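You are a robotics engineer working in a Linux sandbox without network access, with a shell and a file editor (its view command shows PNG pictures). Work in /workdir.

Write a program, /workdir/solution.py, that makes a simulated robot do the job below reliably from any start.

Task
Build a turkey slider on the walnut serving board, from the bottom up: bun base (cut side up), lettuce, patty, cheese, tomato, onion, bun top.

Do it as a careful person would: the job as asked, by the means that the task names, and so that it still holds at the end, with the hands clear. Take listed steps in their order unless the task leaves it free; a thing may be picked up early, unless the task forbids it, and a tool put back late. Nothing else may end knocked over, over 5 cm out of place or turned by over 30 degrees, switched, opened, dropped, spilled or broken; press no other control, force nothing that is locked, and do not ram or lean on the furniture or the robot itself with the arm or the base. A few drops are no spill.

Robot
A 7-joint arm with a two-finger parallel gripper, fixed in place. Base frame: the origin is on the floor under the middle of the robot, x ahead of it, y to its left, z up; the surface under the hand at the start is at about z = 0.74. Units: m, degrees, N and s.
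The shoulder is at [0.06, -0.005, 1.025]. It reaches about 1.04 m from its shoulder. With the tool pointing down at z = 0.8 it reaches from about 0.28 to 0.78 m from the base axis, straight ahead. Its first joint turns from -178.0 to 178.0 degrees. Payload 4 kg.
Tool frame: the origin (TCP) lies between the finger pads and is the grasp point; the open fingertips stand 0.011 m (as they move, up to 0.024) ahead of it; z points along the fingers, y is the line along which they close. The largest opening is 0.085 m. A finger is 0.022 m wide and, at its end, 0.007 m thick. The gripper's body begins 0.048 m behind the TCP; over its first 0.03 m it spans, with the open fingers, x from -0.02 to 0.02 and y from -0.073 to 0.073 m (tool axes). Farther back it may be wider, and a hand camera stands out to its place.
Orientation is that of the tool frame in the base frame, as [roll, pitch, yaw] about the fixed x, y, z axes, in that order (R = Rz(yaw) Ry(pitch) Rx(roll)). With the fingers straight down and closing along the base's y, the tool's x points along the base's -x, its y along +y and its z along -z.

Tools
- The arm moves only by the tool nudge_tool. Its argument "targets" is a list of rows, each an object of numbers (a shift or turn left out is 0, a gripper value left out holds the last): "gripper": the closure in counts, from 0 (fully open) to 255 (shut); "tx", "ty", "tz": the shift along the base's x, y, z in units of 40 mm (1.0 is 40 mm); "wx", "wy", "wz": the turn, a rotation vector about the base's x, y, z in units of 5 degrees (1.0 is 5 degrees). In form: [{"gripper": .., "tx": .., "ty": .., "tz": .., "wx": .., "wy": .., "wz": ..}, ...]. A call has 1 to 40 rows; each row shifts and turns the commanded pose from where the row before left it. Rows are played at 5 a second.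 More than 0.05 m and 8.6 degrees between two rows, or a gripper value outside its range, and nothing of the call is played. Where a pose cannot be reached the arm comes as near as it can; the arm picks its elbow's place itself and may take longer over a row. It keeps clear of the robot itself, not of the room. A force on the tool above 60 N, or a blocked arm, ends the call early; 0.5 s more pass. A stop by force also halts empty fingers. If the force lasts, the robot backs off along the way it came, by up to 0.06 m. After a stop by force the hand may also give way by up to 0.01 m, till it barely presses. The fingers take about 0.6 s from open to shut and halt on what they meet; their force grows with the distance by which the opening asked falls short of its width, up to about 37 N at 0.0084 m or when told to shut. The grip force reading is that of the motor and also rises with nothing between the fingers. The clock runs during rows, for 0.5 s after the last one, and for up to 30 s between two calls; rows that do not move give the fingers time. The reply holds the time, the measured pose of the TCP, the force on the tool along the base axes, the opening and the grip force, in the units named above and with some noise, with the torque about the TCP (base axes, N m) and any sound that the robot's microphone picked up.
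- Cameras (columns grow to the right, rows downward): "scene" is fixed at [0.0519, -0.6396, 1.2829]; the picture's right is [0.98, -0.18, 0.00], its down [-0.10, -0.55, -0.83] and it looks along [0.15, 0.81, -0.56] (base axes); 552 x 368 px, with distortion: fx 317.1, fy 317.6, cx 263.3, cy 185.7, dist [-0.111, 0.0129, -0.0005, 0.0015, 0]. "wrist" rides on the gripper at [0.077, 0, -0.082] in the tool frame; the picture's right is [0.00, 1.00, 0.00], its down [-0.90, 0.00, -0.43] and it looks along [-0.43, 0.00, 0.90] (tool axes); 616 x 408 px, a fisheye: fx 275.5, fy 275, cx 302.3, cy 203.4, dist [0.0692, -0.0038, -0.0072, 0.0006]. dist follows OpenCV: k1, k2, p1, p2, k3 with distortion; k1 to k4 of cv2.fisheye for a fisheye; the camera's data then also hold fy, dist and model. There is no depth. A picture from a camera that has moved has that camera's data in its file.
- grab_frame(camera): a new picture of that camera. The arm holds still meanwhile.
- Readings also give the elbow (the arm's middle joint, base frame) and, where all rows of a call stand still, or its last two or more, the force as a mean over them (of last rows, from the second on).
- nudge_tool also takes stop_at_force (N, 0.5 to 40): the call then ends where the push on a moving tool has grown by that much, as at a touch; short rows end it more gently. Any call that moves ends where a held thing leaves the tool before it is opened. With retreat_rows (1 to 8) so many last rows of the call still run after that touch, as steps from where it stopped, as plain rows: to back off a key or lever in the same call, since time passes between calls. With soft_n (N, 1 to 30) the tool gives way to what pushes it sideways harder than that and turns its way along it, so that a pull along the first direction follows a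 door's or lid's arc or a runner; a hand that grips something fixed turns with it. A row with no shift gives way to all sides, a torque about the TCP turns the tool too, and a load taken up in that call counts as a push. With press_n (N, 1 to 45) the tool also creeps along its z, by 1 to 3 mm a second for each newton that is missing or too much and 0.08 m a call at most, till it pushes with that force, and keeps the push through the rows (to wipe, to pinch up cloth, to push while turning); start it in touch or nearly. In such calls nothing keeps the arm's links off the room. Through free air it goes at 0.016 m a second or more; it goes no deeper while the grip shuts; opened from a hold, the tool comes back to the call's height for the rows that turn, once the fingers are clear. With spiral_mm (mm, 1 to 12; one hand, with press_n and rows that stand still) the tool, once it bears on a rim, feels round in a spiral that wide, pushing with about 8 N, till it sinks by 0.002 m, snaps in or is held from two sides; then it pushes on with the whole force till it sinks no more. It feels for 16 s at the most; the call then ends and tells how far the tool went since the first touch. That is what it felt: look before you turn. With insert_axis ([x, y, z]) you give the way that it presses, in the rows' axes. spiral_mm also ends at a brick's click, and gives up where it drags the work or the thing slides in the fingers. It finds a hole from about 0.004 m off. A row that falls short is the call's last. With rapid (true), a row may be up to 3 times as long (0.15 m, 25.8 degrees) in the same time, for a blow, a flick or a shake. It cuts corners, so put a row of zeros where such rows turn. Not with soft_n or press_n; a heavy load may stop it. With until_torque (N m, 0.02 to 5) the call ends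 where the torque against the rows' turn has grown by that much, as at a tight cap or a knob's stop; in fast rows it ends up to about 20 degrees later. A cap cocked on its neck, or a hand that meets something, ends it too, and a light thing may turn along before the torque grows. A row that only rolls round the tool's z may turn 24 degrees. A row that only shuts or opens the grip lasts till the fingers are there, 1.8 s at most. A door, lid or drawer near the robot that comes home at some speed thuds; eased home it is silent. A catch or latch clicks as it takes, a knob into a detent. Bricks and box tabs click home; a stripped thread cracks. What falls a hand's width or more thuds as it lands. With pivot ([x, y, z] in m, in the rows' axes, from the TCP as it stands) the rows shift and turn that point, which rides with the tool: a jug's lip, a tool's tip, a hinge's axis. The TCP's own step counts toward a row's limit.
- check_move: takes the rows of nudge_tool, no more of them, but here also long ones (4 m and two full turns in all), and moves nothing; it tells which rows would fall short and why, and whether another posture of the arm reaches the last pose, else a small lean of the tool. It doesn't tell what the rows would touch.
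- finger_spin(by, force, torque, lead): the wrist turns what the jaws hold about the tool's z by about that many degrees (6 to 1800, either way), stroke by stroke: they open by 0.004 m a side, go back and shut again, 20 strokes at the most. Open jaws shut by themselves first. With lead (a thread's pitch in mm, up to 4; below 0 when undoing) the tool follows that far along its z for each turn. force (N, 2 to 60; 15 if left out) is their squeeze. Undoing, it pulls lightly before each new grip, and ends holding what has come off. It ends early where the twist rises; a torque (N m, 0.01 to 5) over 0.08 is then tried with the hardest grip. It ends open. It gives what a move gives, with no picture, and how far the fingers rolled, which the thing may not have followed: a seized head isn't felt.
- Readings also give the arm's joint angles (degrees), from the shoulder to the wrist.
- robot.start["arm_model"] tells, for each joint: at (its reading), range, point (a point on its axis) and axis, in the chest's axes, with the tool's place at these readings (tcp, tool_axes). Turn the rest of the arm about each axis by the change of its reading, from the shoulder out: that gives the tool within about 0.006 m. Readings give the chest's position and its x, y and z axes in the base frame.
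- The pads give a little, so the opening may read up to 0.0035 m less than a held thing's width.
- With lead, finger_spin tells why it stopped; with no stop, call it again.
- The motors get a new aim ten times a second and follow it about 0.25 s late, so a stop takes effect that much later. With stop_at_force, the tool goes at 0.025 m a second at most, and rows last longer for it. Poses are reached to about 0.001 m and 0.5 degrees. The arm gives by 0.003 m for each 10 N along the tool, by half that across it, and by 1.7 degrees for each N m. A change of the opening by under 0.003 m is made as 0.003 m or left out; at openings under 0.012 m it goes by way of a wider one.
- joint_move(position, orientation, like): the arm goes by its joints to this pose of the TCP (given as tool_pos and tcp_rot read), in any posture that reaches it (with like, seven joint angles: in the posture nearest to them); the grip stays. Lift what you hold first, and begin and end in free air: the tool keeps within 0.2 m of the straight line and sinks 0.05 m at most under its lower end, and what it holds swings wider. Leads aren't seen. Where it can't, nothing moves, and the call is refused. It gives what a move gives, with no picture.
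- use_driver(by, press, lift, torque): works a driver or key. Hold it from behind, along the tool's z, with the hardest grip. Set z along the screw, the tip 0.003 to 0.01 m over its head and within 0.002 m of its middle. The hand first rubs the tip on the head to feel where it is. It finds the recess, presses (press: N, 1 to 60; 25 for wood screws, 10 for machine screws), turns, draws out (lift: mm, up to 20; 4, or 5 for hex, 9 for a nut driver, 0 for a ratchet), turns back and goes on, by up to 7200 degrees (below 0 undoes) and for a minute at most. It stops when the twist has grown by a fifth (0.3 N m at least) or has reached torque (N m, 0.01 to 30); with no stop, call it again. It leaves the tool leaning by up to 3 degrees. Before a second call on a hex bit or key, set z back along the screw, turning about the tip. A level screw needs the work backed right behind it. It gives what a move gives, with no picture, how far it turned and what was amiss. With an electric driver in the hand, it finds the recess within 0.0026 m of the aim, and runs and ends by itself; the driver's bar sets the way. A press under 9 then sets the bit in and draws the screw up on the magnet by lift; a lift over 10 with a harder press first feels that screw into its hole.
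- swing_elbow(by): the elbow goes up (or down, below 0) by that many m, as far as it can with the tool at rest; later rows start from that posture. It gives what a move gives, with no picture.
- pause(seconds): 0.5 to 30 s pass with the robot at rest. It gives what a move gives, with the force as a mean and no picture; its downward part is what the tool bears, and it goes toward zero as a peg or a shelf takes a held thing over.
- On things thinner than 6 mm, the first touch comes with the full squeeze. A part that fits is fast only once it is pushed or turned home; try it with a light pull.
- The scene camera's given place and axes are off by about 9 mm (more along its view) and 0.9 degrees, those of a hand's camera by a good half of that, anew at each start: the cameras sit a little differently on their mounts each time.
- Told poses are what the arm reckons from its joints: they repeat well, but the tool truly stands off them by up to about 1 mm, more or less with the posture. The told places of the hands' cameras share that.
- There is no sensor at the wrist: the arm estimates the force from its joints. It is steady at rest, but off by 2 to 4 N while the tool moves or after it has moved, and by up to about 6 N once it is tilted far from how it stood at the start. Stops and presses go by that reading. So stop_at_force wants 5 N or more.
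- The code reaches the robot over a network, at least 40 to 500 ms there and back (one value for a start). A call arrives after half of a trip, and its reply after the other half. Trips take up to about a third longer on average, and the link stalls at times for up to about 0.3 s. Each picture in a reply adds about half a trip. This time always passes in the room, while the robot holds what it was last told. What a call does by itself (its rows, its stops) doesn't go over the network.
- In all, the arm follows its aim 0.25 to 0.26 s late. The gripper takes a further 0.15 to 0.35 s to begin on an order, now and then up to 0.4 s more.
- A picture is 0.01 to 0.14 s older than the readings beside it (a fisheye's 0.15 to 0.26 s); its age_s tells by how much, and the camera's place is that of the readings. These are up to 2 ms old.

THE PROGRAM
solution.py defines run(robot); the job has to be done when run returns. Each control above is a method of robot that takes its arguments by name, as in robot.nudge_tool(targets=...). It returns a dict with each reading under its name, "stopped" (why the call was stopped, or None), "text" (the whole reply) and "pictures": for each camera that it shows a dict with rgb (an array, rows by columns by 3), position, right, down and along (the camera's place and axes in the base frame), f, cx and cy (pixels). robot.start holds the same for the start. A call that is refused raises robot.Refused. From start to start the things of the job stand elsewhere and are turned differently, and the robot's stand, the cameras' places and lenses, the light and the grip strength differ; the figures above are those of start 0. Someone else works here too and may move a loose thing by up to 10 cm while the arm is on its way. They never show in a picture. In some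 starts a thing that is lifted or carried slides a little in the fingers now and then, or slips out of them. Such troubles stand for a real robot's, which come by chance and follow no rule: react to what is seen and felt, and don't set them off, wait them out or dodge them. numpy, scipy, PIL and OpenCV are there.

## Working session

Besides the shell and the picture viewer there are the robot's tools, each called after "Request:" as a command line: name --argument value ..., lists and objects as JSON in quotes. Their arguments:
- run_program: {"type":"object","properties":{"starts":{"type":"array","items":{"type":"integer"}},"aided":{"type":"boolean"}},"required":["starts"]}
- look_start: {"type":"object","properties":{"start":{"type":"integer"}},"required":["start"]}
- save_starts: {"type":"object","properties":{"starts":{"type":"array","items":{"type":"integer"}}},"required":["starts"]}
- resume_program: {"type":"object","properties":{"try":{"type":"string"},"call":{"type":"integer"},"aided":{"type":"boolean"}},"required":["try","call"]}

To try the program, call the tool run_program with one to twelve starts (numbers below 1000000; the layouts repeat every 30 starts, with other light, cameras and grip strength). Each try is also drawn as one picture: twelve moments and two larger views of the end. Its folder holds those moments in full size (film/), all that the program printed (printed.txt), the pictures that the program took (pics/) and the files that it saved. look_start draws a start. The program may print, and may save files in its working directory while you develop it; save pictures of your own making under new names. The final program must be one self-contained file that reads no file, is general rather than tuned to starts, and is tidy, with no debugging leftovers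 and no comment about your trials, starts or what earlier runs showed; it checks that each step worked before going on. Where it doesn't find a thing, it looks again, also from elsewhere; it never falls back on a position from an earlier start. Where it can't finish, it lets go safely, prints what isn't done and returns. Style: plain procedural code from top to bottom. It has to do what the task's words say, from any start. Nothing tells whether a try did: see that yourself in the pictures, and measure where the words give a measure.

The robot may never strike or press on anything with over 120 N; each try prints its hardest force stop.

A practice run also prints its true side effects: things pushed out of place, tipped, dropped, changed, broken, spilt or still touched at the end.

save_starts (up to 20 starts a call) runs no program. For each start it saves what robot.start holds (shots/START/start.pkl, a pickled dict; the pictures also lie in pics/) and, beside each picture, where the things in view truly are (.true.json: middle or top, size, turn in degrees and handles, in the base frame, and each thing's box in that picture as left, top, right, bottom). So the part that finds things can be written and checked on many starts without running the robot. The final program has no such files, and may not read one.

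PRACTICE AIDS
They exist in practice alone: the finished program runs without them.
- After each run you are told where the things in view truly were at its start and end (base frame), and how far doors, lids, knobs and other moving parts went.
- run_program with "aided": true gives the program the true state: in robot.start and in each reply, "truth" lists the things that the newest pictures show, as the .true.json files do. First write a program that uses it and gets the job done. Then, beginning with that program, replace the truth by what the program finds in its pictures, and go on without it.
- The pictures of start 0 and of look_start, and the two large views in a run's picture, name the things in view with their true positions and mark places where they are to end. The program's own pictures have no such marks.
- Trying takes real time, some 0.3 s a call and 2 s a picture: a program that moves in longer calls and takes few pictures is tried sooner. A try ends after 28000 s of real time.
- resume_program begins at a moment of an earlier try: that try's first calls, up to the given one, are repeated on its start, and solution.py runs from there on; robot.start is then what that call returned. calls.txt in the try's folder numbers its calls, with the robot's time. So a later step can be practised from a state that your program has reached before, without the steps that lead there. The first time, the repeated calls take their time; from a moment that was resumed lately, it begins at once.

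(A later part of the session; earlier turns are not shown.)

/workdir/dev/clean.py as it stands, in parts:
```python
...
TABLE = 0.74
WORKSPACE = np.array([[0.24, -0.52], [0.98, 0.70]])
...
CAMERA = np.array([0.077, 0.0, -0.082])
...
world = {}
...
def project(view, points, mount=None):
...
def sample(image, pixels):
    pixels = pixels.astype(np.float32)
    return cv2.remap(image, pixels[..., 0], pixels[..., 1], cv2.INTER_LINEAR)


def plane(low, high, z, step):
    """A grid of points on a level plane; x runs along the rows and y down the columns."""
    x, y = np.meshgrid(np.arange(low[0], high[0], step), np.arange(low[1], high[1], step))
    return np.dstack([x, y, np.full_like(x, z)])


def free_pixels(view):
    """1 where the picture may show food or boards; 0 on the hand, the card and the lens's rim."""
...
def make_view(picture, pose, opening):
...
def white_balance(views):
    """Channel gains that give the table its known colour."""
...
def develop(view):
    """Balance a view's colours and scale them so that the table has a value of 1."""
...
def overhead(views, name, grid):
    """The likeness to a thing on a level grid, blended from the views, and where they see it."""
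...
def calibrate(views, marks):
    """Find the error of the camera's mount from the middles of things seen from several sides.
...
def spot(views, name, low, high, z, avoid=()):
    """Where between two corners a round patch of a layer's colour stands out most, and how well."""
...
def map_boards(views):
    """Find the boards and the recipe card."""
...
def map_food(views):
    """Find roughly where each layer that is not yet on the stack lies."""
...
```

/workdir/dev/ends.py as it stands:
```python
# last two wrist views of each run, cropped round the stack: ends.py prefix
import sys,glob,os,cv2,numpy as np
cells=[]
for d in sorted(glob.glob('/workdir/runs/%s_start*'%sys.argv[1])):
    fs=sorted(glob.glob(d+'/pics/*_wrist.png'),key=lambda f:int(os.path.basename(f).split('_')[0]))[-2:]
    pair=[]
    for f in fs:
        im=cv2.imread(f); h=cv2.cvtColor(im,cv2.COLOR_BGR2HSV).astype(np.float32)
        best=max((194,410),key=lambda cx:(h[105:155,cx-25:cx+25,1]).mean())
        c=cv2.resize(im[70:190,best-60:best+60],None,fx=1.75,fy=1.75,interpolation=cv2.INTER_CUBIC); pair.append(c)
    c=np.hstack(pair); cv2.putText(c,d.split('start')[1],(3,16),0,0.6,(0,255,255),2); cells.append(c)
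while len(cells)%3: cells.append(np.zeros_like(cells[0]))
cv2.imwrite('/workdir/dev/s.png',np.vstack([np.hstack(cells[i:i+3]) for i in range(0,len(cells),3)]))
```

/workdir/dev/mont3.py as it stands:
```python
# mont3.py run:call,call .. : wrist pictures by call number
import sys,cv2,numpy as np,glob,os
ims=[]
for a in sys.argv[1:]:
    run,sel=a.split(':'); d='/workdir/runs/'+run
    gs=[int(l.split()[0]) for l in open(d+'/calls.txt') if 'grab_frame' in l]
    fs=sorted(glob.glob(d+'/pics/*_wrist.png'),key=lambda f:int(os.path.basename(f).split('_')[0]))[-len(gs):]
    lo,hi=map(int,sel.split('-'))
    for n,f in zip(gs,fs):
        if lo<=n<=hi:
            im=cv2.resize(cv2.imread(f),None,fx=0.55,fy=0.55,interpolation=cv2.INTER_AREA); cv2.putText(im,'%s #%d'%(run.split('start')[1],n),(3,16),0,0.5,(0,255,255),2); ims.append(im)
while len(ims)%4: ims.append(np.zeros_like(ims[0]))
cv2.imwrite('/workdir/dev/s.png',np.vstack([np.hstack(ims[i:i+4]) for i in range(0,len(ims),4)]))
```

View /workdir/dev/s.png

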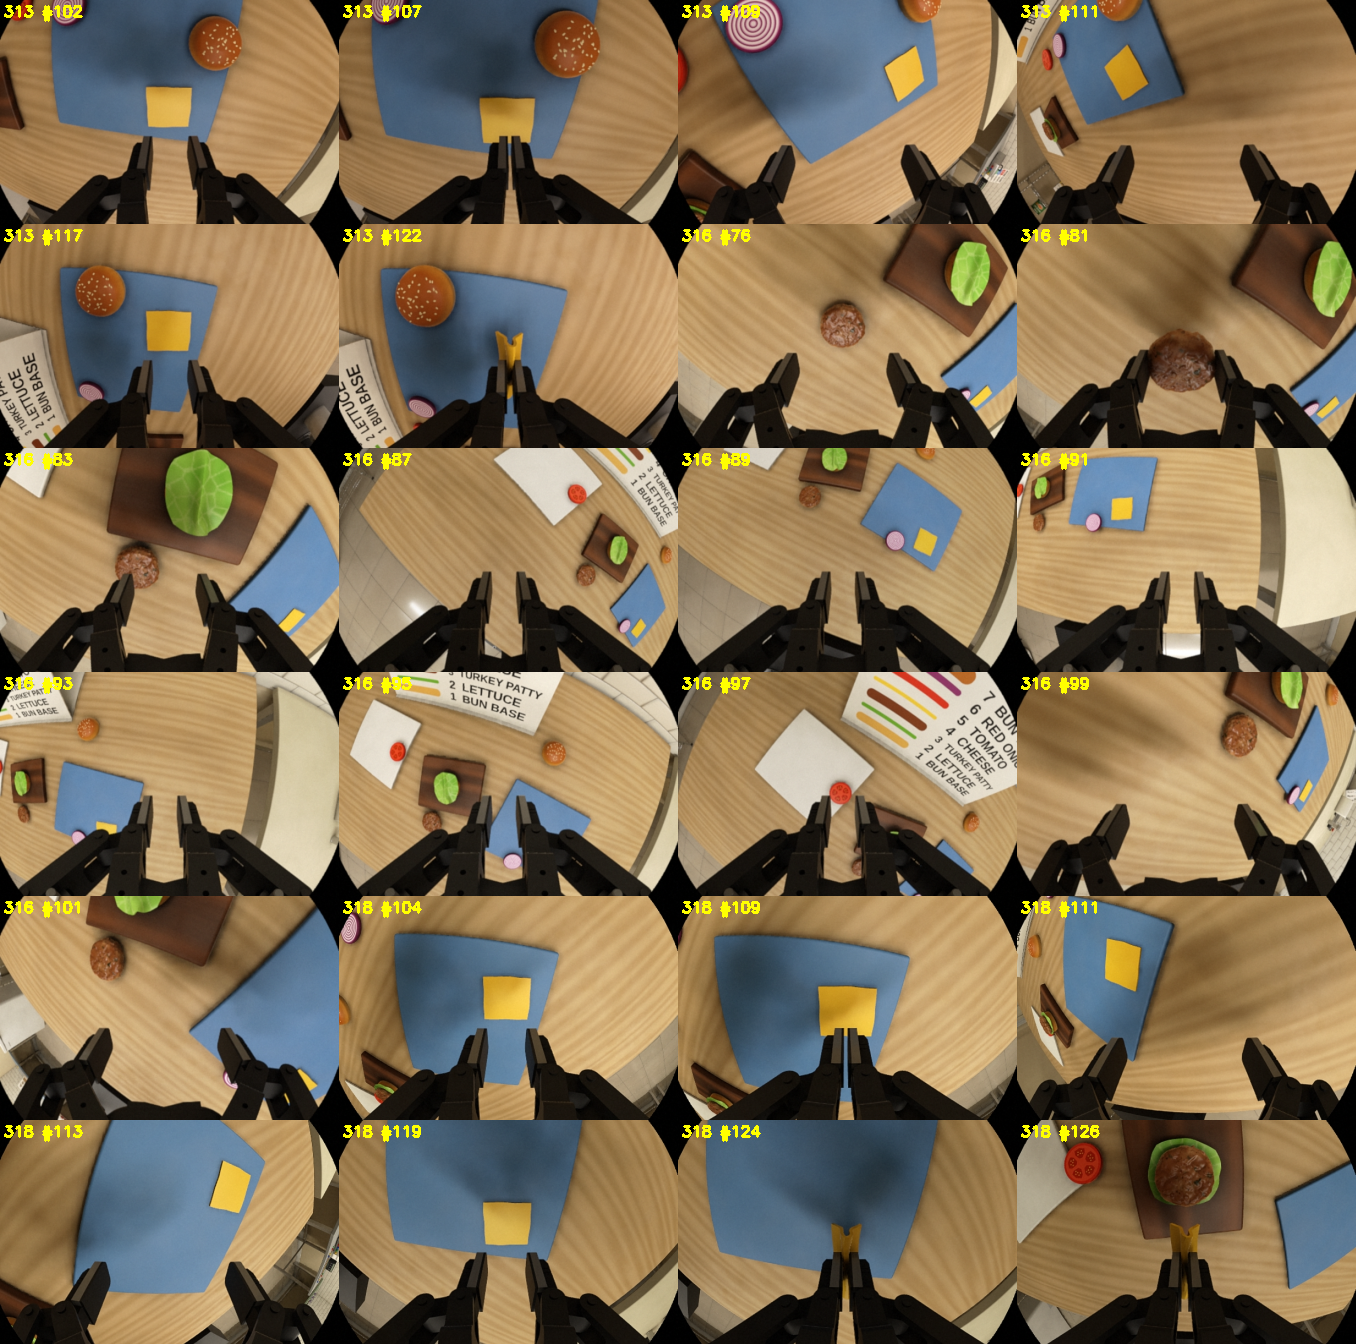

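Request:
run_program --starts '[324,325,326,327,328,329,7007,8008,12345,54321,250001,999983]'

```text
start 324: the program ran to its end; ended at 441 s after 216 calls; force stops 0; side effects: none; picture: runs/031_start324/film.png
truly, at the start (base frame, m): bun base middle [0.566, 0.424, 0.758]; lettuce leaf middle [0.465, 0.35, 0.75], its own corners [[0.436, 0.375, 0.751], [0.444, 0.32, 0.751], [0.494, 0.326, 0.751], [0.488, 0.381, 0.751]], 100% lying open; fried turkey patty middle [0.594, -0.171, 0.756]; cheese slice middle [0.531, -0.288, 0.75], its own corners [[0.496, -0.274, 0.75], [0.518, -0.323, 0.75], [0.567, -0.302, 0.75], [0.545, -0.252, 0.75]], 100% lying open; tomato slice middle [0.591, 0.323, 0.753]; red onion slice middle [0.755, -0.358, 0.744]; bun top middle [0.682, -0.017, 0.752]; walnut serving board middle [0.516, 0.048, 0.748], turned 60.0 degrees; prep board middle [0.566, -0.226, 0.744], turned -74.0 degrees
truly, at the end (base frame, m): bun base middle [0.513, 0.05, 0.765]; lettuce leaf middle [0.513, 0.053, 0.774], its own corners [[0.483, 0.078, 0.775], [0.492, 0.023, 0.776], [0.541, 0.029, 0.775], [0.535, 0.084, 0.775]], 100% lying open; fried turkey patty middle [0.513, 0.052, 0.781]; cheese slice middle [0.516, 0.049, 0.791], its own corners [[0.488, 0.023, 0.79], [0.542, 0.024, 0.791], [0.545, 0.072, 0.788], [0.491, 0.076, 0.791]], 100% lying open; tomato slice middle [0.512, 0.052, 0.8]; bun top middle [0.512, 0.057, 0.824]; walnut serving board middle [0.516, 0.048, 0.748], turned 60.0 degrees; prep board middle [0.566, -0.226, 0.744], turned -74.0 degrees; recipe card middle [0.889, 0.017, 0.873], turned -88.0 degrees; prep board middle [0.523, 0.315, 0.744], turned -73.0 degrees
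The slider is built.

start 325: the program ran to its end; ended at 369 s after 186 calls; force stops 0; side effects: none; picture: runs/031_start325/film.png
truly, at the start (base frame, m): bun base middle [0.47, 0.023, 0.749]; lettuce leaf middle [0.535, 0.364, 0.75], its own corners [[0.512, 0.395, 0.751], [0.507, 0.339, 0.751], [0.556, 0.333, 0.751], [0.564, 0.389, 0.751]], 100% lying open; fried turkey patty middle [0.511, -0.146, 0.756]; cheese slice middle [0.526, -0.274, 0.75], its own corners [[0.494, -0.254, 0.75], [0.506, -0.306, 0.75], [0.559, -0.294, 0.75], [0.547, -0.241, 0.75]], 100% lying open; tomato slice middle [0.666, 0.422, 0.753]; red onion slice middle [0.603, -0.125, 0.753]; bun top middle [0.741, -0.184, 0.752]; walnut serving board middle [0.676, 0.058, 0.748], turned -77.0 degrees; prep board middle [0.572, -0.22, 0.744], turned -85.0 degrees; prep board middle [0.583, 0.316, 0.744], turned -87.0 degrees; recipe card middle [0.881, 0.113, 0.873], turned -91.0 degrees
truly, at the end (base frame, m): bun base middle [0.676, 0.059, 0.765]; lettuce leaf middle [0.674, 0.058, 0.774], its own corners [[0.645, 0.083, 0.775], [0.653, 0.028, 0.777], [0.703, 0.035, 0.775], [0.696, 0.09, 0.777]], 100% lying open; fried turkey patty middle [0.676, 0.059, 0.781]; cheese slice middle [0.674, 0.06, 0.792], its own corners [[0.644, 0.082, 0.792], [0.65, 0.031, 0.79], [0.703, 0.038, 0.796], [0.698, 0.088, 0.794]], 100% lying open; tomato slice middle [0.675, 0.061, 0.799]; bun top middle [0.676, 0.06, 0.824]; walnut serving board middle [0.676, 0.058, 0.748], turned -77.0 degrees; prep board middle [0.572, -0.22, 0.744], turned -85.0 degrees; recipe card middle [0.881, 0.113, 0.873], turned -91.0 degrees; prep board middle [0.582, 0.316, 0.744], turned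 -87.0 degrees
The slider is built.

start 326: the program ran to its end; ended at 374 s after 185 calls; force stops 0; side effects: none; picture: runs/031_start326/film.png
truly, at the start (base frame, m): bun base middle [0.681, -0.051, 0.749]; lettuce leaf middle [0.598, 0.318, 0.75], its own corners [[0.581, 0.352, 0.751], [0.567, 0.298, 0.751], [0.615, 0.285, 0.751], [0.631, 0.339, 0.751]], 100% lying open; fried turkey patty middle [0.501, -0.158, 0.756]; cheese slice middle [0.522, -0.296, 0.75], its own corners [[0.488, -0.28, 0.75], [0.506, -0.33, 0.75], [0.557, -0.312, 0.75], [0.539, -0.261, 0.75]], 100% lying open; tomato slice middle [0.726, 0.135, 0.752]; red onion slice middle [0.692, 0.029, 0.744]; bun top middle [0.615, -0.292, 0.761]; walnut serving board middle [0.545, 0.026, 0.748], turned 89.0 degrees; prep board middle [0.639, 0.264, 0.744], turned -95.0 degrees
truly, at the end (base frame, m): bun base middle [0.545, 0.027, 0.765]; lettuce leaf middle [0.546, 0.027, 0.774], its own corners [[0.572, 0.055, 0.775], [0.517, 0.049, 0.775], [0.521, 0.0, 0.775], [0.576, 0.004, 0.776]], 100% lying open; fried turkey patty middle [0.546, 0.027, 0.781]; cheese slice middle [0.545, 0.027, 0.79], its own corners [[0.52, 0.0, 0.787], [0.573, 0.002, 0.79], [0.571, 0.054, 0.787], [0.517, 0.051, 0.788]], 100% lying open; tomato slice middle [0.546, 0.028, 0.799]; bun top middle [0.545, 0.032, 0.823]; walnut serving board middle [0.545, 0.026, 0.748], turned 89.0 degrees; prep board middle [0.639, 0.264, 0.744], turned -95.0 degrees; prep board middle [0.561, -0.236, 0.744], turned -78.0 degrees; recipe card middle [0.893, 0.031, 0.873], turned -85.0 degrees
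The slider is built.

start 327: the program ran to its end; ended at 417 s after 185 calls; force stops 0; side effects: none; picture: runs/031_start327/film.png
truly, at the start (base frame, m): bun base middle [0.59, 0.195, 0.758]; lettuce leaf middle [0.527, 0.321, 0.75], its own corners [[0.497, 0.345, 0.751], [0.506, 0.29, 0.751], [0.555, 0.297, 0.751], [0.549, 0.353, 0.751]], 100% lying open; fried turkey patty middle [0.705, 0.051, 0.747]; cheese slice middle [0.498, -0.36, 0.75], its own corners [[0.461, -0.354, 0.75], [0.493, -0.397, 0.75], [0.536, -0.365, 0.75], [0.504, -0.321, 0.75]], 100% lying open; tomato slice middle [0.667, 0.27, 0.753]; red onion slice middle [0.653, -0.059, 0.744]; bun top middle [0.655, -0.295, 0.757]; walnut serving board middle [0.466, -0.028, 0.748], turned -158.0 degrees; prep board middle [0.585, 0.287, 0.744], turned -72.0 degrees
truly, at the end (base frame, m): bun base middle [0.467, -0.027, 0.765]; lettuce leaf middle [0.469, -0.027, 0.774], its own corners [[0.446, 0.004, 0.775], [0.441, -0.051, 0.776], [0.49, -0.057, 0.775], [0.498, -0.002, 0.776]], 100% lying open; fried turkey patty middle [0.467, -0.026, 0.781]; cheese slice middle [0.466, -0.026, 0.79], its own corners [[0.437, -0.049, 0.79], [0.49, -0.054, 0.789], [0.495, -0.001, 0.789], [0.441, 0.002, 0.787]], 100% lying open; tomato slice middle [0.467, -0.027, 0.799]; bun top middle [0.467, -0.029, 0.823]; walnut serving board middle [0.466, -0.028, 0.748], turned -158.0 degrees; prep board middle [0.518, -0.292, 0.744], turned -61.0 degrees
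The slider is built.

start 328: the program ran to its end; ended at 403 s after 186 calls; force stops 0; side effects: none; picture: runs/031_start328/film.png
truly, at the start (base frame, m): bun base middle [0.638, 0.315, 0.758]; lettuce leaf middle [0.497, 0.381, 0.75], its own corners [[0.471, 0.409, 0.751], [0.472, 0.353, 0.751], [0.522, 0.353, 0.751], [0.523, 0.409, 0.751]], 100% lying open; fried turkey patty middle [0.655, 0.055, 0.747]; cheese slice middle [0.537, -0.28, 0.75], its own corners [[0.51, -0.253, 0.75], [0.511, -0.307, 0.75], [0.565, -0.306, 0.75], [0.564, -0.252, 0.75]], 100% lying open; tomato slice middle [0.555, 0.448, 0.753]; red onion slice middle [0.677, -0.216, 0.753]; bun top middle [0.705, -0.12, 0.757]; walnut serving board middle [0.493, 0.037, 0.748], turned 57.0 degrees; prep board middle [0.551, 0.34, 0.744], turned -80.0 degrees
truly, at the end (base frame, m): bun base middle [0.493, 0.039, 0.765]; lettuce leaf middle [0.493, 0.039, 0.774], its own corners [[0.464, 0.065, 0.774], [0.471, 0.01, 0.774], [0.52, 0.015, 0.774], [0.516, 0.07, 0.777]], 100% lying open; fried turkey patty middle [0.492, 0.039, 0.781]; cheese slice middle [0.49, 0.051, 0.79], its own corners [[0.457, 0.067, 0.786], [0.471, 0.022, 0.79], [0.522, 0.033, 0.792], [0.509, 0.082, 0.789]], 93% lying open; tomato slice middle [0.493, 0.043, 0.8]; bun top middle [0.494, 0.046, 0.824]; walnut serving board middle [0.493, 0.037, 0.748], turned 57.0 degrees; prep board middle [0.55, 0.34, 0.744], turned -79.0 degrees
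The slider is built.

start 329: the program ran to its end; ended at 459 s after 185 calls; force stops 0; side effects: none; picture: runs/031_start329/film.png
truly, at the start (base frame, m): bun base middle [0.612, 0.303, 0.755]; lettuce leaf middle [0.538, 0.482, 0.75], its own corners [[0.518, 0.515, 0.751], [0.508, 0.46, 0.751], [0.557, 0.451, 0.751], [0.568, 0.505, 0.751]], 100% lying open; fried turkey patty middle [0.738, 0.09, 0.747]; cheese slice middle [0.484, -0.158, 0.75], its own corners [[0.448, -0.144, 0.75], [0.47, -0.193, 0.75], [0.52, -0.172, 0.75], [0.498, -0.122, 0.75]], 100% lying open; tomato slice middle [0.625, 0.127, 0.745]; red onion slice middle [0.423, 0.004, 0.751]; bun top middle [0.609, -0.068, 0.761]; walnut serving board middle [0.46, 0.181, 0.748], turned -91.0 degrees; prep board middle [0.519, -0.096, 0.744], turned -75.0 degrees
truly, at the end (base frame, m): bun base middle [0.459, 0.181, 0.765]; lettuce leaf middle [0.46, 0.181, 0.774], its own corners [[0.474, 0.217, 0.774], [0.425, 0.192, 0.777], [0.445, 0.147, 0.775], [0.496, 0.17, 0.776]], 100% lying open; fried turkey patty middle [0.459, 0.181, 0.781]; cheese slice middle [0.458, 0.183, 0.791], its own corners [[0.423, 0.195, 0.792], [0.445, 0.148, 0.791], [0.494, 0.171, 0.793], [0.472, 0.218, 0.794]], 100% lying open; tomato slice middle [0.459, 0.182, 0.799]; bun top middle [0.46, 0.18, 0.823]; walnut serving board middle [0.46, 0.181, 0.748], turned -91.0 degrees; prep board middle [0.521, -0.096, 0.744], turned -75.0 degrees; prep board middle [0.582, 0.432, 0.744], turned -91.0 degrees
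The slider is built.

start 7007: the program ran to its end; ended at 421 s after 185 calls; force stops 0; side effects: none; picture: runs/031_start7007/film.png
truly, at the start (base frame, m): bun base middle [0.506, 0.18, 0.758]; lettuce leaf middle [0.503, 0.322, 0.75], its own corners [[0.473, 0.346, 0.751], [0.482, 0.291, 0.751], [0.531, 0.298, 0.751], [0.525, 0.354, 0.751]], 100% lying open; fried turkey patty middle [0.488, 0.058, 0.747]; cheese slice middle [0.522, -0.229, 0.75], its own corners [[0.505, -0.195, 0.75], [0.488, -0.246, 0.75], [0.539, -0.264, 0.75], [0.557, -0.212, 0.75]], 100% lying open; tomato slice middle [0.656, 0.207, 0.753]; red onion slice middle [0.607, -0.192, 0.753]; bun top middle [0.776, 0.072, 0.752]; walnut serving board middle [0.62, 0.05, 0.748], turned -90.0 degrees; prep board middle [0.589, -0.207, 0.744], turned -117.0 degrees
truly, at the end (base frame, m): bun base middle [0.618, 0.051, 0.765]; lettuce leaf middle [0.618, 0.051, 0.773], its own corners [[0.591, 0.079, 0.775], [0.595, 0.023, 0.773], [0.645, 0.025, 0.773], [0.643, 0.08, 0.776]], 100% lying open; fried turkey patty middle [0.619, 0.051, 0.781]; cheese slice middle [0.618, 0.052, 0.79], its own corners [[0.589, 0.075, 0.789], [0.594, 0.024, 0.787], [0.648, 0.028, 0.789], [0.643, 0.08, 0.787]], 100% lying open; tomato slice middle [0.618, 0.051, 0.799]; bun top middle [0.618, 0.049, 0.823]; walnut serving board middle [0.62, 0.05, 0.748], turned -90.0 degrees; prep board middle [0.589, -0.209, 0.744], turned -117.0 degrees; prep board middle [0.562, 0.288, 0.744], turned -72.0 degrees; recipe card middle [0.947, 0.126, 0.873], turned -88.0 degrees
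The slider is built.

start 8008: the program ran to its end; ended at 367 s after 186 calls; force stops 0; side effects: none; picture: runs/031_start8008/film.png
truly, at the start (base frame, m): bun base middle [0.638, 0.315, 0.758]; lettuce leaf middle [0.497, 0.38, 0.75], its own corners [[0.471, 0.409, 0.751], [0.473, 0.353, 0.751], [0.523, 0.353, 0.751], [0.523, 0.409, 0.751]], 100% lying open; fried turkey patty middle [0.655, 0.055, 0.747]; cheese slice middle [0.537, -0.28, 0.75], its own corners [[0.51, -0.253, 0.75], [0.511, -0.307, 0.75], [0.565, -0.306, 0.75], [0.564, -0.252, 0.75]], 100% lying open; tomato slice middle [0.555, 0.448, 0.753]; red onion slice middle [0.677, -0.216, 0.753]; bun top middle [0.705, -0.12, 0.757]; walnut serving board middle [0.493, 0.037, 0.748], turned 57.0 degrees; prep board middle [0.593, -0.236, 0.744], turned -97.0 degrees
truly, at the end (base frame, m): lettuce leaf middle [0.492, 0.04, 0.774], its own corners [[0.464, 0.066, 0.774], [0.47, 0.011, 0.777], [0.52, 0.015, 0.774], [0.515, 0.07, 0.777]], 100% lying open; fried turkey patty middle [0.492, 0.04, 0.781]; cheese slice middle [0.492, 0.041, 0.791], its own corners [[0.463, 0.064, 0.794], [0.468, 0.014, 0.793], [0.521, 0.019, 0.794], [0.517, 0.069, 0.794]], 100% lying open; tomato slice middle [0.492, 0.041, 0.799]; red onion slice middle [0.492, 0.04, 0.807]; bun top middle [0.494, 0.035, 0.823]; walnut serving board middle [0.493, 0.037, 0.748], turned 57.0 degrees; prep board middle [0.549, 0.342, 0.744], turned -79.0 degrees
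The slider is built.

start 12345: the program ran to its end; ended at 364 s after 186 calls; force stops 0; side effects: none; picture: runs/031_start12345/film.png
truly, at the start (base frame, m): bun base middle [0.729, 0.08, 0.749]; lettuce leaf middle [0.614, 0.485, 0.75], its own corners [[0.6, 0.521, 0.751], [0.581, 0.468, 0.751], [0.628, 0.45, 0.751], [0.649, 0.502, 0.751]], 100% lying open; fried turkey patty middle [0.507, -0.063, 0.756]; cheese slice middle [0.522, -0.184, 0.75], its own corners [[0.487, -0.17, 0.75], [0.508, -0.219, 0.75], [0.558, -0.198, 0.75], [0.536, -0.148, 0.75]], 100% lying open; tomato slice middle [0.723, 0.179, 0.745]; red onion slice middle [0.669, 0.31, 0.753]; bun top middle [0.766, -0.093, 0.752]; walnut serving board middle [0.531, 0.166, 0.748], turned -130.0 degrees; prep board middle [0.649, 0.427, 0.744], turned -101.0 degrees
truly, at the end (base frame, m): bun base middle [0.53, 0.166, 0.765]; lettuce leaf middle [0.53, 0.168, 0.774], its own corners [[0.547, 0.202, 0.775], [0.496, 0.181, 0.776], [0.512, 0.135, 0.775], [0.565, 0.153, 0.776]], 100% lying open; fried turkey patty middle [0.531, 0.167, 0.781]; cheese slice middle [0.531, 0.166, 0.791], its own corners [[0.516, 0.132, 0.795], [0.565, 0.153, 0.792], [0.546, 0.2, 0.793], [0.495, 0.179, 0.791]], 100% lying open; tomato slice middle [0.53, 0.166, 0.799]; bun top middle [0.529, 0.168, 0.823]; walnut serving board middle [0.531, 0.166, 0.748], turned -130.0 degrees; prep board middle [0.557, -0.122, 0.744], turned -74.0 degrees; recipe card middle [0.89, 0.179, 0.873], turned -86.0 degrees; prep board middle [0.651, 0.423, 0.744], turned -101.0 degrees
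The slider is built.

start 54321: the program ran to its end; ended at 388 s after 203 calls; force stops 0; side effects: none; picture: runs/031_start54321/film.png
truly, at the start (base frame, m): bun base middle [0.514, 0.318, 0.758]; lettuce leaf middle [0.591, 0.406, 0.75], its own corners [[0.581, 0.443, 0.751], [0.556, 0.393, 0.751], [0.6, 0.37, 0.751], [0.627, 0.42, 0.751]], 100% lying open; fried turkey patty middle [0.466, -0.038, 0.747]; cheese slice middle [0.547, -0.216, 0.75], its own corners [[0.526, -0.184, 0.75], [0.515, -0.237, 0.75], [0.568, -0.248, 0.75], [0.579, -0.195, 0.75]], 100% lying open; tomato slice middle [0.682, 0.329, 0.753]; red onion slice middle [0.419, 0.144, 0.744]; bun top middle [0.706, 0.072, 0.752]; walnut serving board middle [0.569, 0.1, 0.748], turned -90.0 degrees; prep board middle [0.619, 0.345, 0.744], turned -107.0 degrees
truly, at the end (base frame, m): bun base middle [0.569, 0.099, 0.765]; lettuce leaf middle [0.57, 0.099, 0.774], its own corners [[0.592, 0.13, 0.775], [0.538, 0.117, 0.776], [0.548, 0.069, 0.775], [0.602, 0.079, 0.775]], 100% lying open; fried turkey patty middle [0.57, 0.098, 0.781]; cheese slice middle [0.568, 0.099, 0.791], its own corners [[0.536, 0.117, 0.792], [0.548, 0.068, 0.792], [0.6, 0.081, 0.795], [0.589, 0.13, 0.792]], 100% lying open; tomato slice middle [0.569, 0.102, 0.799]; bun top middle [0.571, 0.1, 0.824]; walnut serving board middle [0.569, 0.1, 0.748], turned -90.0 degrees; prep board middle [0.611, -0.186, 0.744], turned -110.0 degrees; recipe card middle [0.877, 0.013, 0.873], turned -95.0 degrees; prep board middle [0.619, 0.346, 0.744], turned -107.0 degrees
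The slider is built.

start 250001: the program ran to its end; ended at 398 s after 188 calls; force stops 0; side effects: none; picture: runs/031_start250001/film.png
truly, at the start (base frame, m): bun base middle [0.665, -0.063, 0.749]; lettuce leaf middle [0.548, 0.254, 0.75], its own corners [[0.523, 0.283, 0.751], [0.523, 0.227, 0.751], [0.573, 0.226, 0.751], [0.575, 0.282, 0.751]], 100% lying open; fried turkey patty middle [0.424, -0.161, 0.747]; cheese slice middle [0.488, -0.358, 0.75], its own corners [[0.471, -0.324, 0.75], [0.454, -0.375, 0.75], [0.505, -0.393, 0.75], [0.523, -0.341, 0.75]], 100% lying open; tomato slice middle [0.721, 0.04, 0.745]; red onion slice middle [0.695, -0.27, 0.751]; bun top middle [0.588, -0.236, 0.761]; walnut serving board middle [0.514, -0.011, 0.748], turned -172.0 degrees; prep board middle [0.601, 0.212, 0.744], turned -81.0 degrees; prep board middle [0.555, -0.336, 0.744], turned -117.0 degrees
truly, at the end (base frame, m): bun base middle [0.514, -0.01, 0.765]; lettuce leaf middle [0.513, -0.01, 0.774], its own corners [[0.488, 0.019, 0.775], [0.488, -0.037, 0.774], [0.538, -0.038, 0.774], [0.54, 0.018, 0.776]], 100% lying open; fried turkey patty middle [0.514, -0.01, 0.781]; cheese slice middle [0.514, -0.01, 0.79], its own corners [[0.487, 0.015, 0.787], [0.488, -0.036, 0.788], [0.542, -0.036, 0.788], [0.541, 0.017, 0.789]], 100% lying open; tomato slice middle [0.514, -0.011, 0.799]; bun top middle [0.514, -0.009, 0.823]; walnut serving board middle [0.514, -0.011, 0.748], turned -172.0 degrees; prep board middle [0.601, 0.212, 0.744], turned -81.0 degrees
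The slider is built.

start 999983: the program ran to its end; ended at 392 s after 186 calls; force stops 0; side effects: none; picture: runs/031_start999983/film.png
truly, at the start (base frame, m): bun base middle [0.599, 0.213, 0.758]; lettuce leaf middle [0.514, 0.332, 0.75], its own corners [[0.487, 0.359, 0.751], [0.489, 0.304, 0.751], [0.539, 0.305, 0.751], [0.539, 0.361, 0.751]], 100% lying open; fried turkey patty middle [0.694, -0.054, 0.747]; cheese slice middle [0.536, -0.275, 0.75], its own corners [[0.511, -0.246, 0.75], [0.508, -0.3, 0.75], [0.562, -0.304, 0.75], [0.565, -0.25, 0.75]], 100% lying open; tomato slice middle [0.567, 0.489, 0.745]; red onion slice middle [0.614, -0.175, 0.753]; bun top middle [0.66, -0.323, 0.761]; walnut serving board middle [0.557, 0.035, 0.748], turned -106.0 degrees; prep board middle [0.568, 0.292, 0.744], turned -78.0 degrees
truly, at the end (base frame, m): bun base middle [0.556, 0.036, 0.765]; lettuce leaf middle [0.555, 0.035, 0.774], its own corners [[0.528, 0.062, 0.775], [0.531, 0.007, 0.775], [0.58, 0.008, 0.774], [0.579, 0.064, 0.777]], 100% lying open; fried turkey patty middle [0.556, 0.036, 0.781]; cheese slice middle [0.554, 0.036, 0.792], its own corners [[0.524, 0.057, 0.794], [0.531, 0.008, 0.792], [0.584, 0.015, 0.794], [0.578, 0.065, 0.794]], 100% lying open; tomato slice middle [0.556, 0.036, 0.8]; bun top middle [0.556, 0.034, 0.824]; walnut serving board middle [0.557, 0.035, 0.748], turned -106.0 degrees; prep board middle [0.596, -0.237, 0.744], turned -102.0 degrees; recipe card middle [0.864, -0.066, 0.873], turned -85.0 degrees; prep board middle [0.568, 0.292, 0.744], turned -78.0 degrees
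The slider is built.
```

```bash
cd /workdir; cmp solution.py dev/final_029.py && echo same; for s in 326 324 54321 328 250001; do echo -n "$s "; awk '{printf "%s", substr($4,1,1)}' runs/031_start$s/calls.txt; echo; done; python3 dev/ends.py 031
```

```text
same
326 nnjgjgjgjgjgjgngngngngngngngnnnngngnnnnnngngngngnnnnngnnnngngnnnnnngngngngngnnnngngnnnnnngngngngnnnnngnnnngngnnnnnngngngngngnnnngngnnnnnngngngngngnnnngngnnnnnngngngngngnnnngngnnnnnngngn
324 nnjgjgjgjgjgjgngngngngngngngnnnngngnnnnnngngngngnnnnngnnnngngnnnnnngngngngngnnnngngnnnnnngngngngnnnnngnnnngngnnjgjgjgjgjgjgngngnnnnngnnnngngnnnnnngngngngngnnnngngnnnnnngngngngngnnnngngnnnnnngngngngngnnnngngnnnnnngngn
54321 nnjgjgjgjgjgjgngngngngngngnnjgjgjgjgjgjgngngngnnnngngnnnnnngngngngnnnnngnnnngngnnnnnngngngngngnnnngngnnnnnngngngngnnnnngnnnngngnnnnnngngngngngnnnngngnnnnnngngngngngnnnngngnnnnnngngngngngnnnngngnnnnnngngn
328 nnjgjgjgjgjgjgngngngngngngngnnnngngnnnnnngngngngnnnnngnnnngngnnnnnngngngngngnnnngngnnnnnngngngngnnnnngnnnngngnnnnnngngngngngnnnngngnnnnnngngngngngnnnngngnnnnnngngngngngnnnnngngnnnnnngngn
250001 nnjgjgjgjgjgjgngngngngngngngnnnnngngngnnnnnngngngngnnnnngnnnngngnnnnnngngngngngnnnngngnnnnnngngngngnnnnngnnnngngnnnnnngngngngngnnnngngnnnnnngngngngngnnnngngnnnnnngngngngngnnnngngnnnnnngngn
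```

View /workdir/dev/s.png

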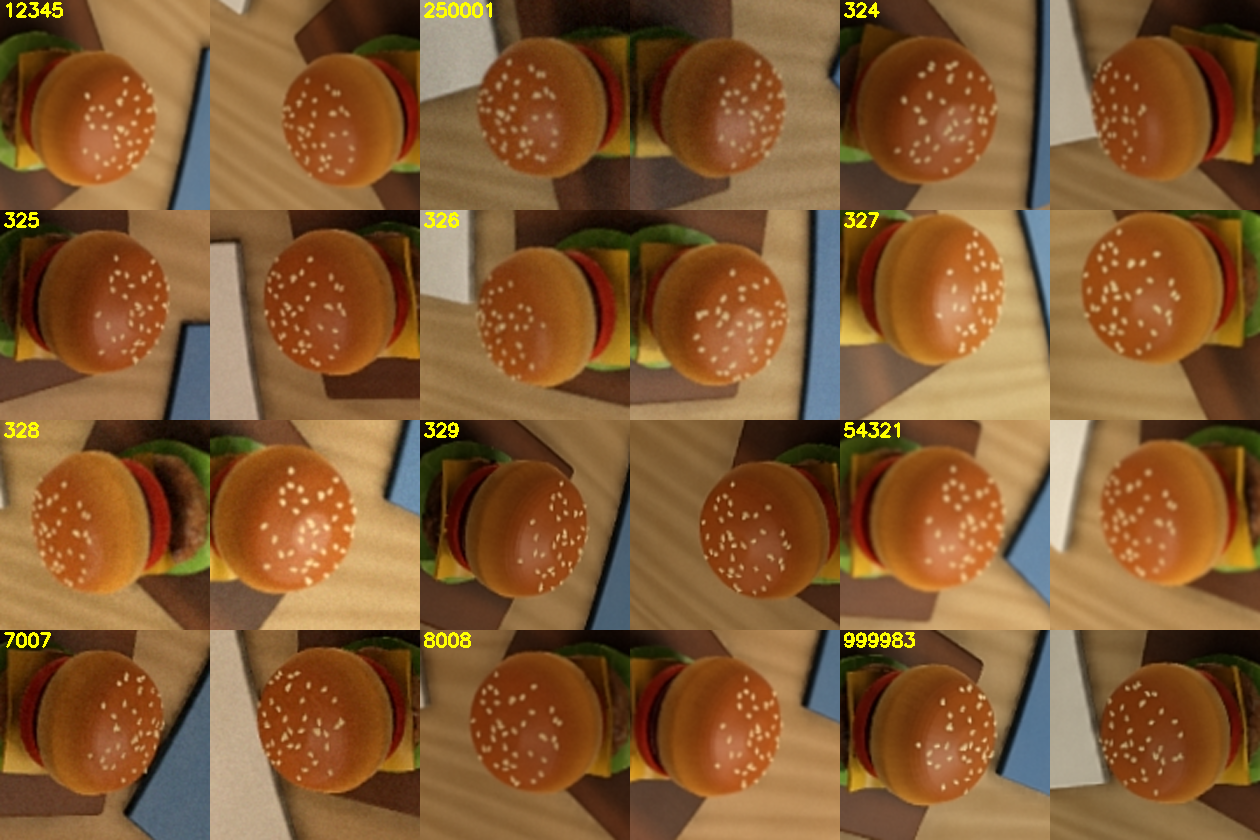

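View /workdir/runs/031_start328/film.png

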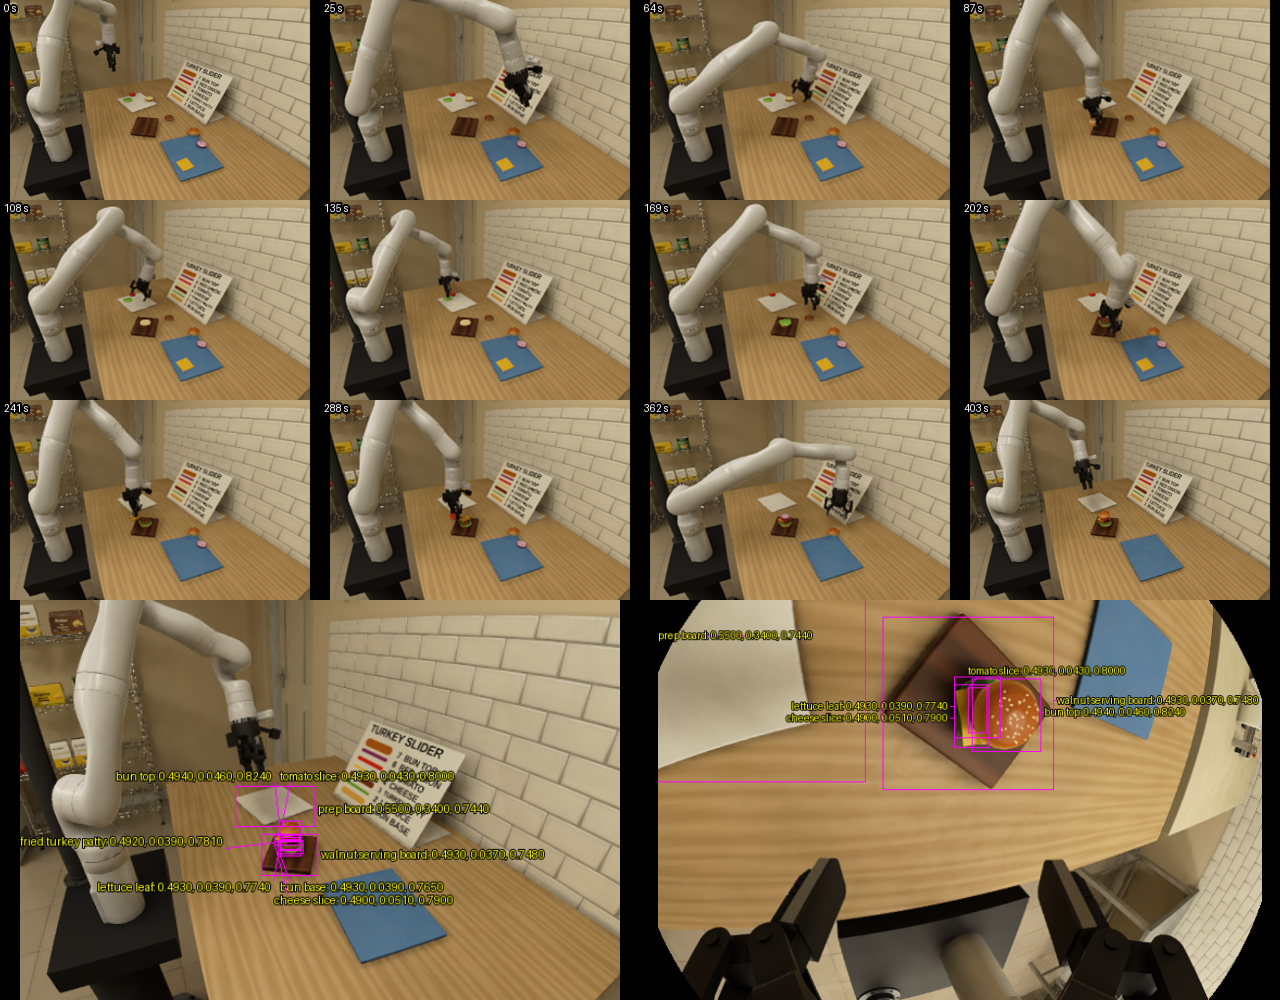

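```bash
cd /workdir; python3 dev/mont3.py 031_start324:100-110 031_start324:124-128 031_start54321:22-26 031_start54321:41-45 031_start328:106-128 031_start328:135-140
```

```text
(no output)
```

View /workdir/dev/s.png

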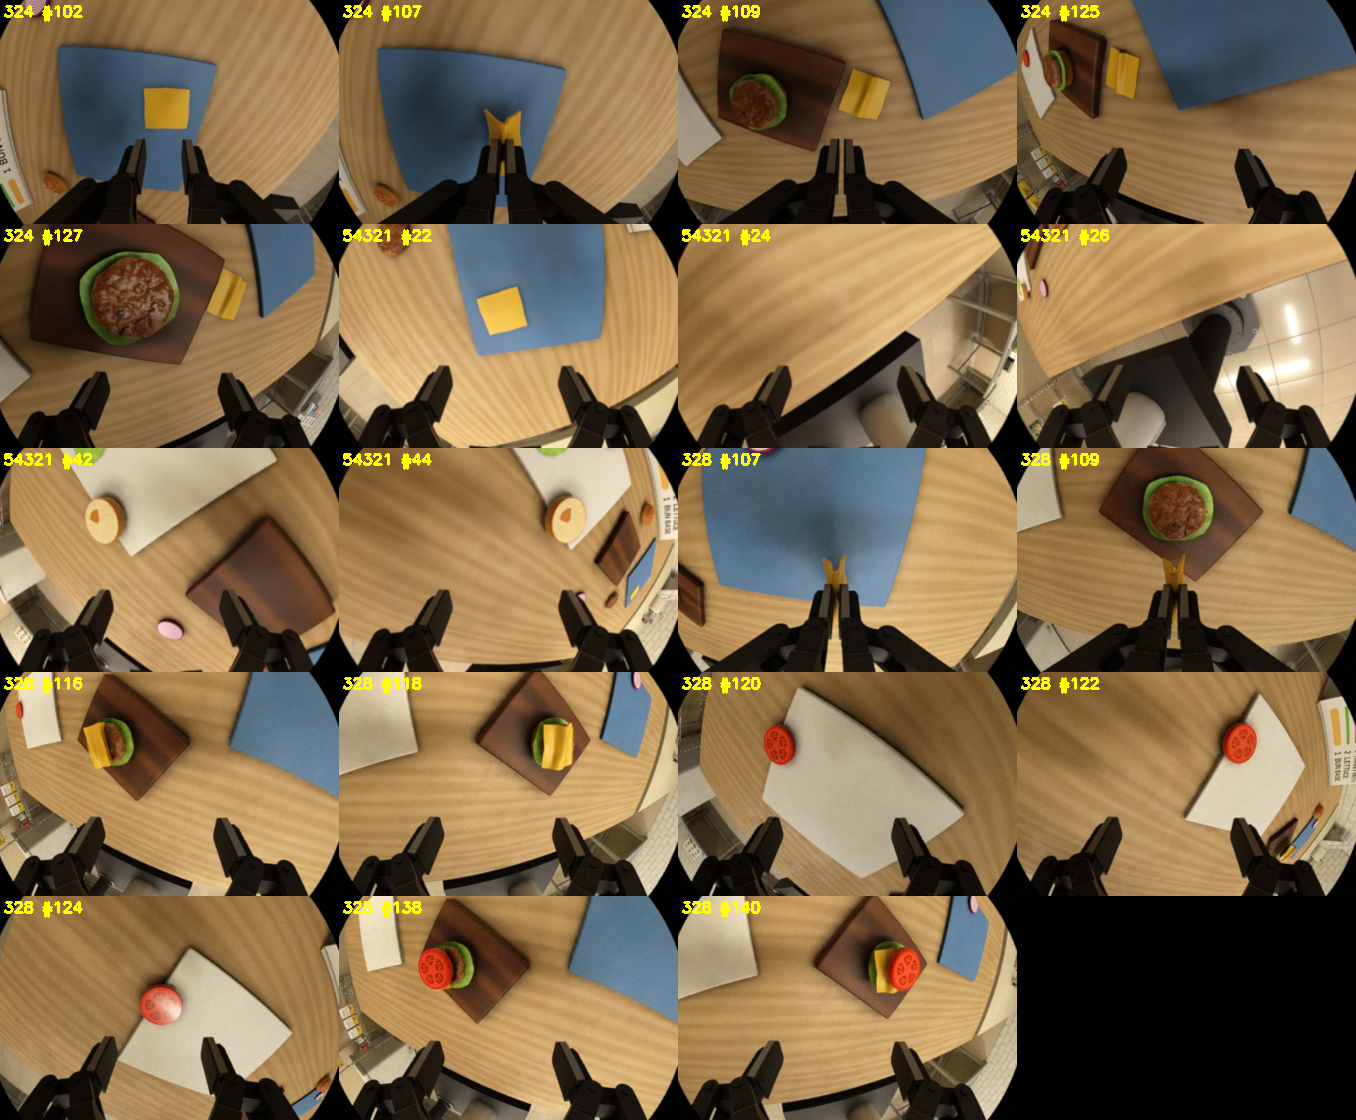

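```bash
cd /workdir; ls runs/031_start54321/pics | head -12; cat runs/031_start54321/pics/001_wrist.json 2>/dev/null | head -c 900; echo; cat dev/rep.py | head -50
```

```text
000_scene.json
000_scene.png
000_wrist.json
000_wrist.png
005_wrist.json
005_wrist.png
008_wrist.json
008_wrist.png
010_wrist.json
010_wrist.png
013_wrist.json
013_wrist.png

# offline access to a recorded run
import pickle,re,glob,os,numpy as np,cv2
exec(open('/workdir/dev/clean.py').read())
np.set_printoptions(precision=4,suppress=True,linewidth=200)
class Run:
    def __init__(s,name):
        s.d='/workdir/runs/'+name; s.log=open(s.d+'/log.txt').read(); s.calls=pickle.load(open(s.d+'/calls.pkl','rb'))['calls']
        fs=sorted(glob.glob(s.d+'/pics/*_wrist.png'),key=lambda f:int(os.path.basename(f).split('_')[0]))[1:]
        s.ns=[int(x) for x in re.findall(r'#(\d+) PIC',s.log)]; s.F=dict(zip(s.ns,fs[-len(s.ns):]))
        world.clear(); world.update(mount=np.zeros(6),gains=None,exposure=150.,card=None,boards={},things={},stack=[],held=None)
        world['gains']=white_balance([s.view(n) for n in s.ns[:6]])
        world['mount']=np.array(eval(re.search(r'mount (\[.*\])',s.log).group(1)))
    def view(s,n):
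        r=s.calls[n-1][2]; world['reading']=next(c[2] for c in s.calls[:n-1][::-1] if c[2] and c[0]!='grab_frame')
        p=dict(r['pictures']['wrist'],rgb=cv2.imread(s.F[n])[...,::-1])
        v=make_view(p,current_pose(),world['reading']['grip_width'])
        if world['gains'] is not None: develop(v)
        return v
def show(ims,cols=4):
    ims=[(np.clip(i if i.ndim==3 else np.dstack([i]*3),0,1)*255).astype(np.uint8)[...,::-1] for i in ims]
    while len(ims)%cols: ims.append(ims[0]*0)
    cv2.imwrite('/workdir/dev/s.png',np.vstack([np.hstack(ims[i:i+cols]) for i in range(0,len(ims),cols)]))
```

```bash
cd /workdir; cat runs/031_start54321/pics/005_wrist.json | head -c 900; echo; cat > dev/t37.py <<'E'
import json,glob,os,sys,numpy as np,cv2
exec(open('/workdir/dev/clean.py').read())
np.set_printoptions(precision=3,suppress=True,linewidth=200)
def load(f,opening):
    j=json.load(open(f[:-4]+'.json')); j=j.get('camera',j) if not 'position' in j else j
    p=dict(j,rgb=cv2.imread(f)[...,::-1])
    C=np.array([p['right'],p['down'],p['along']]); T=np.array([[0,1,0],[-0.9026,0,-0.4305],[-0.4305,0,0.9026]])
    axes=C.T@T; pos=np.array(p['position'])-axes@CAMERA
    return make_view(p,(pos,axes),opening)
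def survey_views(run,first=0):
    fs=sorted(glob.glob(f'/workdir/runs/{run}/pics/*_wrist.png'),key=lambda f:int(os.path.basename(f).split('_')[0]))[1:]
    world.clear(); world.update(mount=np.zeros(6),gains=None,exposure=150.,card=None,boards={},things={},stack=[],held=None)
    views=[load(f,0.02) for f in fs[:6]]
    world['gains']=white_balance(views)
    for v in views: develop(v)
    map_boards(views); map_food(views)
    marks={n:world['things'][n]['centre'] for n in ('cheese','lettuce','tomato','onion') if n in world['things']}
    more=[load(f,0.085) for f in fs[6:10]]
    for v in more: develop(v)
    world['card']=None; calibrate(views+more,marks)
    for v in views+more: v['free']=free_pixels(v)
    map_boards(views); map_food(views)
    return views
if __name__=='__main__':
    views=survey_views(sys.argv[1])
    print({k:v['centre'] for k,v in world['things'].items()})
    a=spot(views,'bun base',*WORKSPACE,TABLE+0.015); b=spot(views,'bun base',*WORKSPACE,TABLE+0.015,[a[0]]); c=spot(views,'bun base',*WORKSPACE,TABLE+0.015,[a[0],b[0]]); print(a,b,c)
    g=plane(WORKSPACE[0]-0.05,WORKSPACE[1]+0.05,TABLE+0.015,0.002)
    m=overhead(views,'bun base',g)[0]
    tot=0;w=0
    for v in views:
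        px=project(v,g); k=sample(v['free'],px)/np.linalg.norm(g-v['position'],axis=-1)**6; tot=tot+k[...,None]*sample(v['rgb'],px); w=w+k
    rgb=np.clip(tot/(w[...,None]+1e-6)*0.7,0,1)[...,::-1]
    cv2.imwrite('/workdir/dev/s.png',(np.hstack([rgb,np.dstack([m]*3)])*255).astype(np.uint8))
E
python3 dev/t37.py 031_start54321
```

```text
{"position": [0.4078, 0.4169, 1.1048], "right": [0.3973, -0.9177, 0.0053], "down": [-0.9159, -0.3962, 0.0639], "along": [-0.0565, -0.0303, -0.9979], "f": 275.5, "cx": 302.3, "cy": 203.4, "fy": 275.0, "dist": [0.0692, -0.0038, -0.0072, 0.0006], "model": "fisheye", "age_s": 0.197}
{'bun base': array([ 0.264, -0.114,  0.748]), 'lettuce': array([0.59 , 0.406, 0.75 ]), 'patty': array([ 0.466, -0.038,  0.747]), 'cheese': array([ 0.546, -0.216,  0.75 ]), 'tomato': array([0.682, 0.33 , 0.753]), 'onion': array([0.42 , 0.142, 0.744]), 'bun top': array([0.708, 0.072, 0.754])}
(array([ 0.264, -0.114,  0.755]), 0.6116960048675537) (array([0.518, 0.322, 0.755]), 0.4801340401172638) (array([ 0.248, -0.146,  0.755]), 0.21122786402702332)
```

View /workdir/dev/s.png

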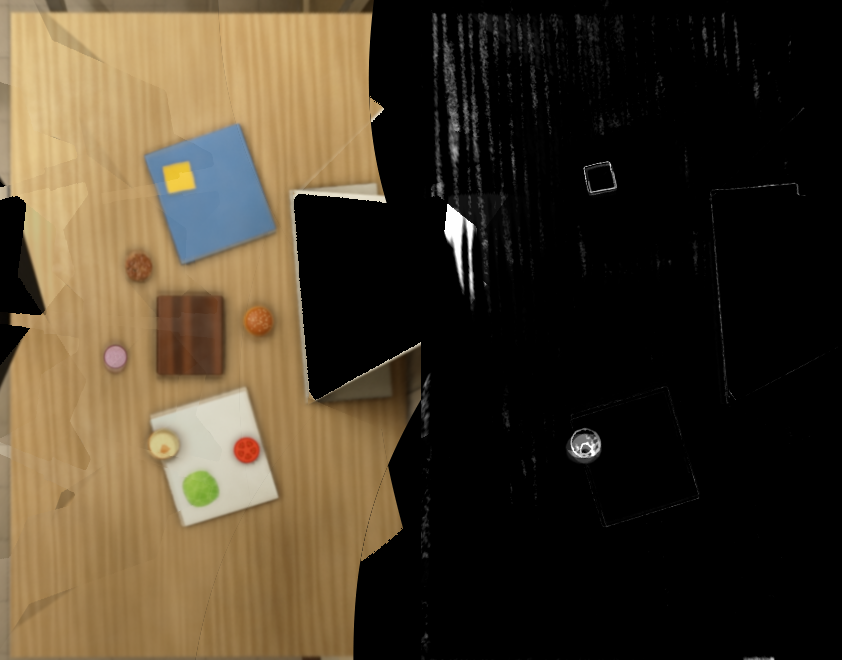

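```bash
cd /workdir; ls shots | tr '\n' ' '; echo; ls shots/0 shots/0/pics; head -c 700 shots/0/pics/*scene*.true.json; nproc
```

```text
0 1 10 11 12 13 14 15 16 17 18 19 2 20 21 22 23 24 25 26 27 28 29 3 30 31 32 33 34 35 36 37 38 39 4 5 6 7 8 9 
shots/0:
pics
start.pkl

shots/0/pics:
000_scene.json
000_scene.png
000_scene.true.json
000_wrist.json
000_wrist.png
000_wrist.true.json
{"time_s": 0.0, "things": [{"name": "bun base", "centre": [0.744, 0.311, 0.755], "corners": [[0.773, 0.319, 0.754], [0.733, 0.338, 0.757], [0.717, 0.3, 0.756], [0.756, 0.284, 0.756]], "top_z": 0.769, "box": [395, 141, 412, 152]}, {"name": "lettuce leaf", "centre": [0.585, 0.346, 0.75], "corners": [[0.616, 0.369, 0.751], [0.564, 0.378, 0.751], [0.556, 0.323, 0.751], [0.605, 0.315, 0.751]], "top_z": 0.751, "own_corners": [[0.564, 0.378, 0.751], [0.556, 0.323, 0.751], [0.605, 0.315, 0.751], [0.616, 0.369, 0.751]], "lies_open": 1.0, "box": [351, 142, 369, 152]}, {"name": "fried turkey patty", "centre": [0.672, -0.065, 0.752], "corners": [[0.699, -0.059, 0.748], [0.67, -0.037, 0.745], [0.644, -0.2
```

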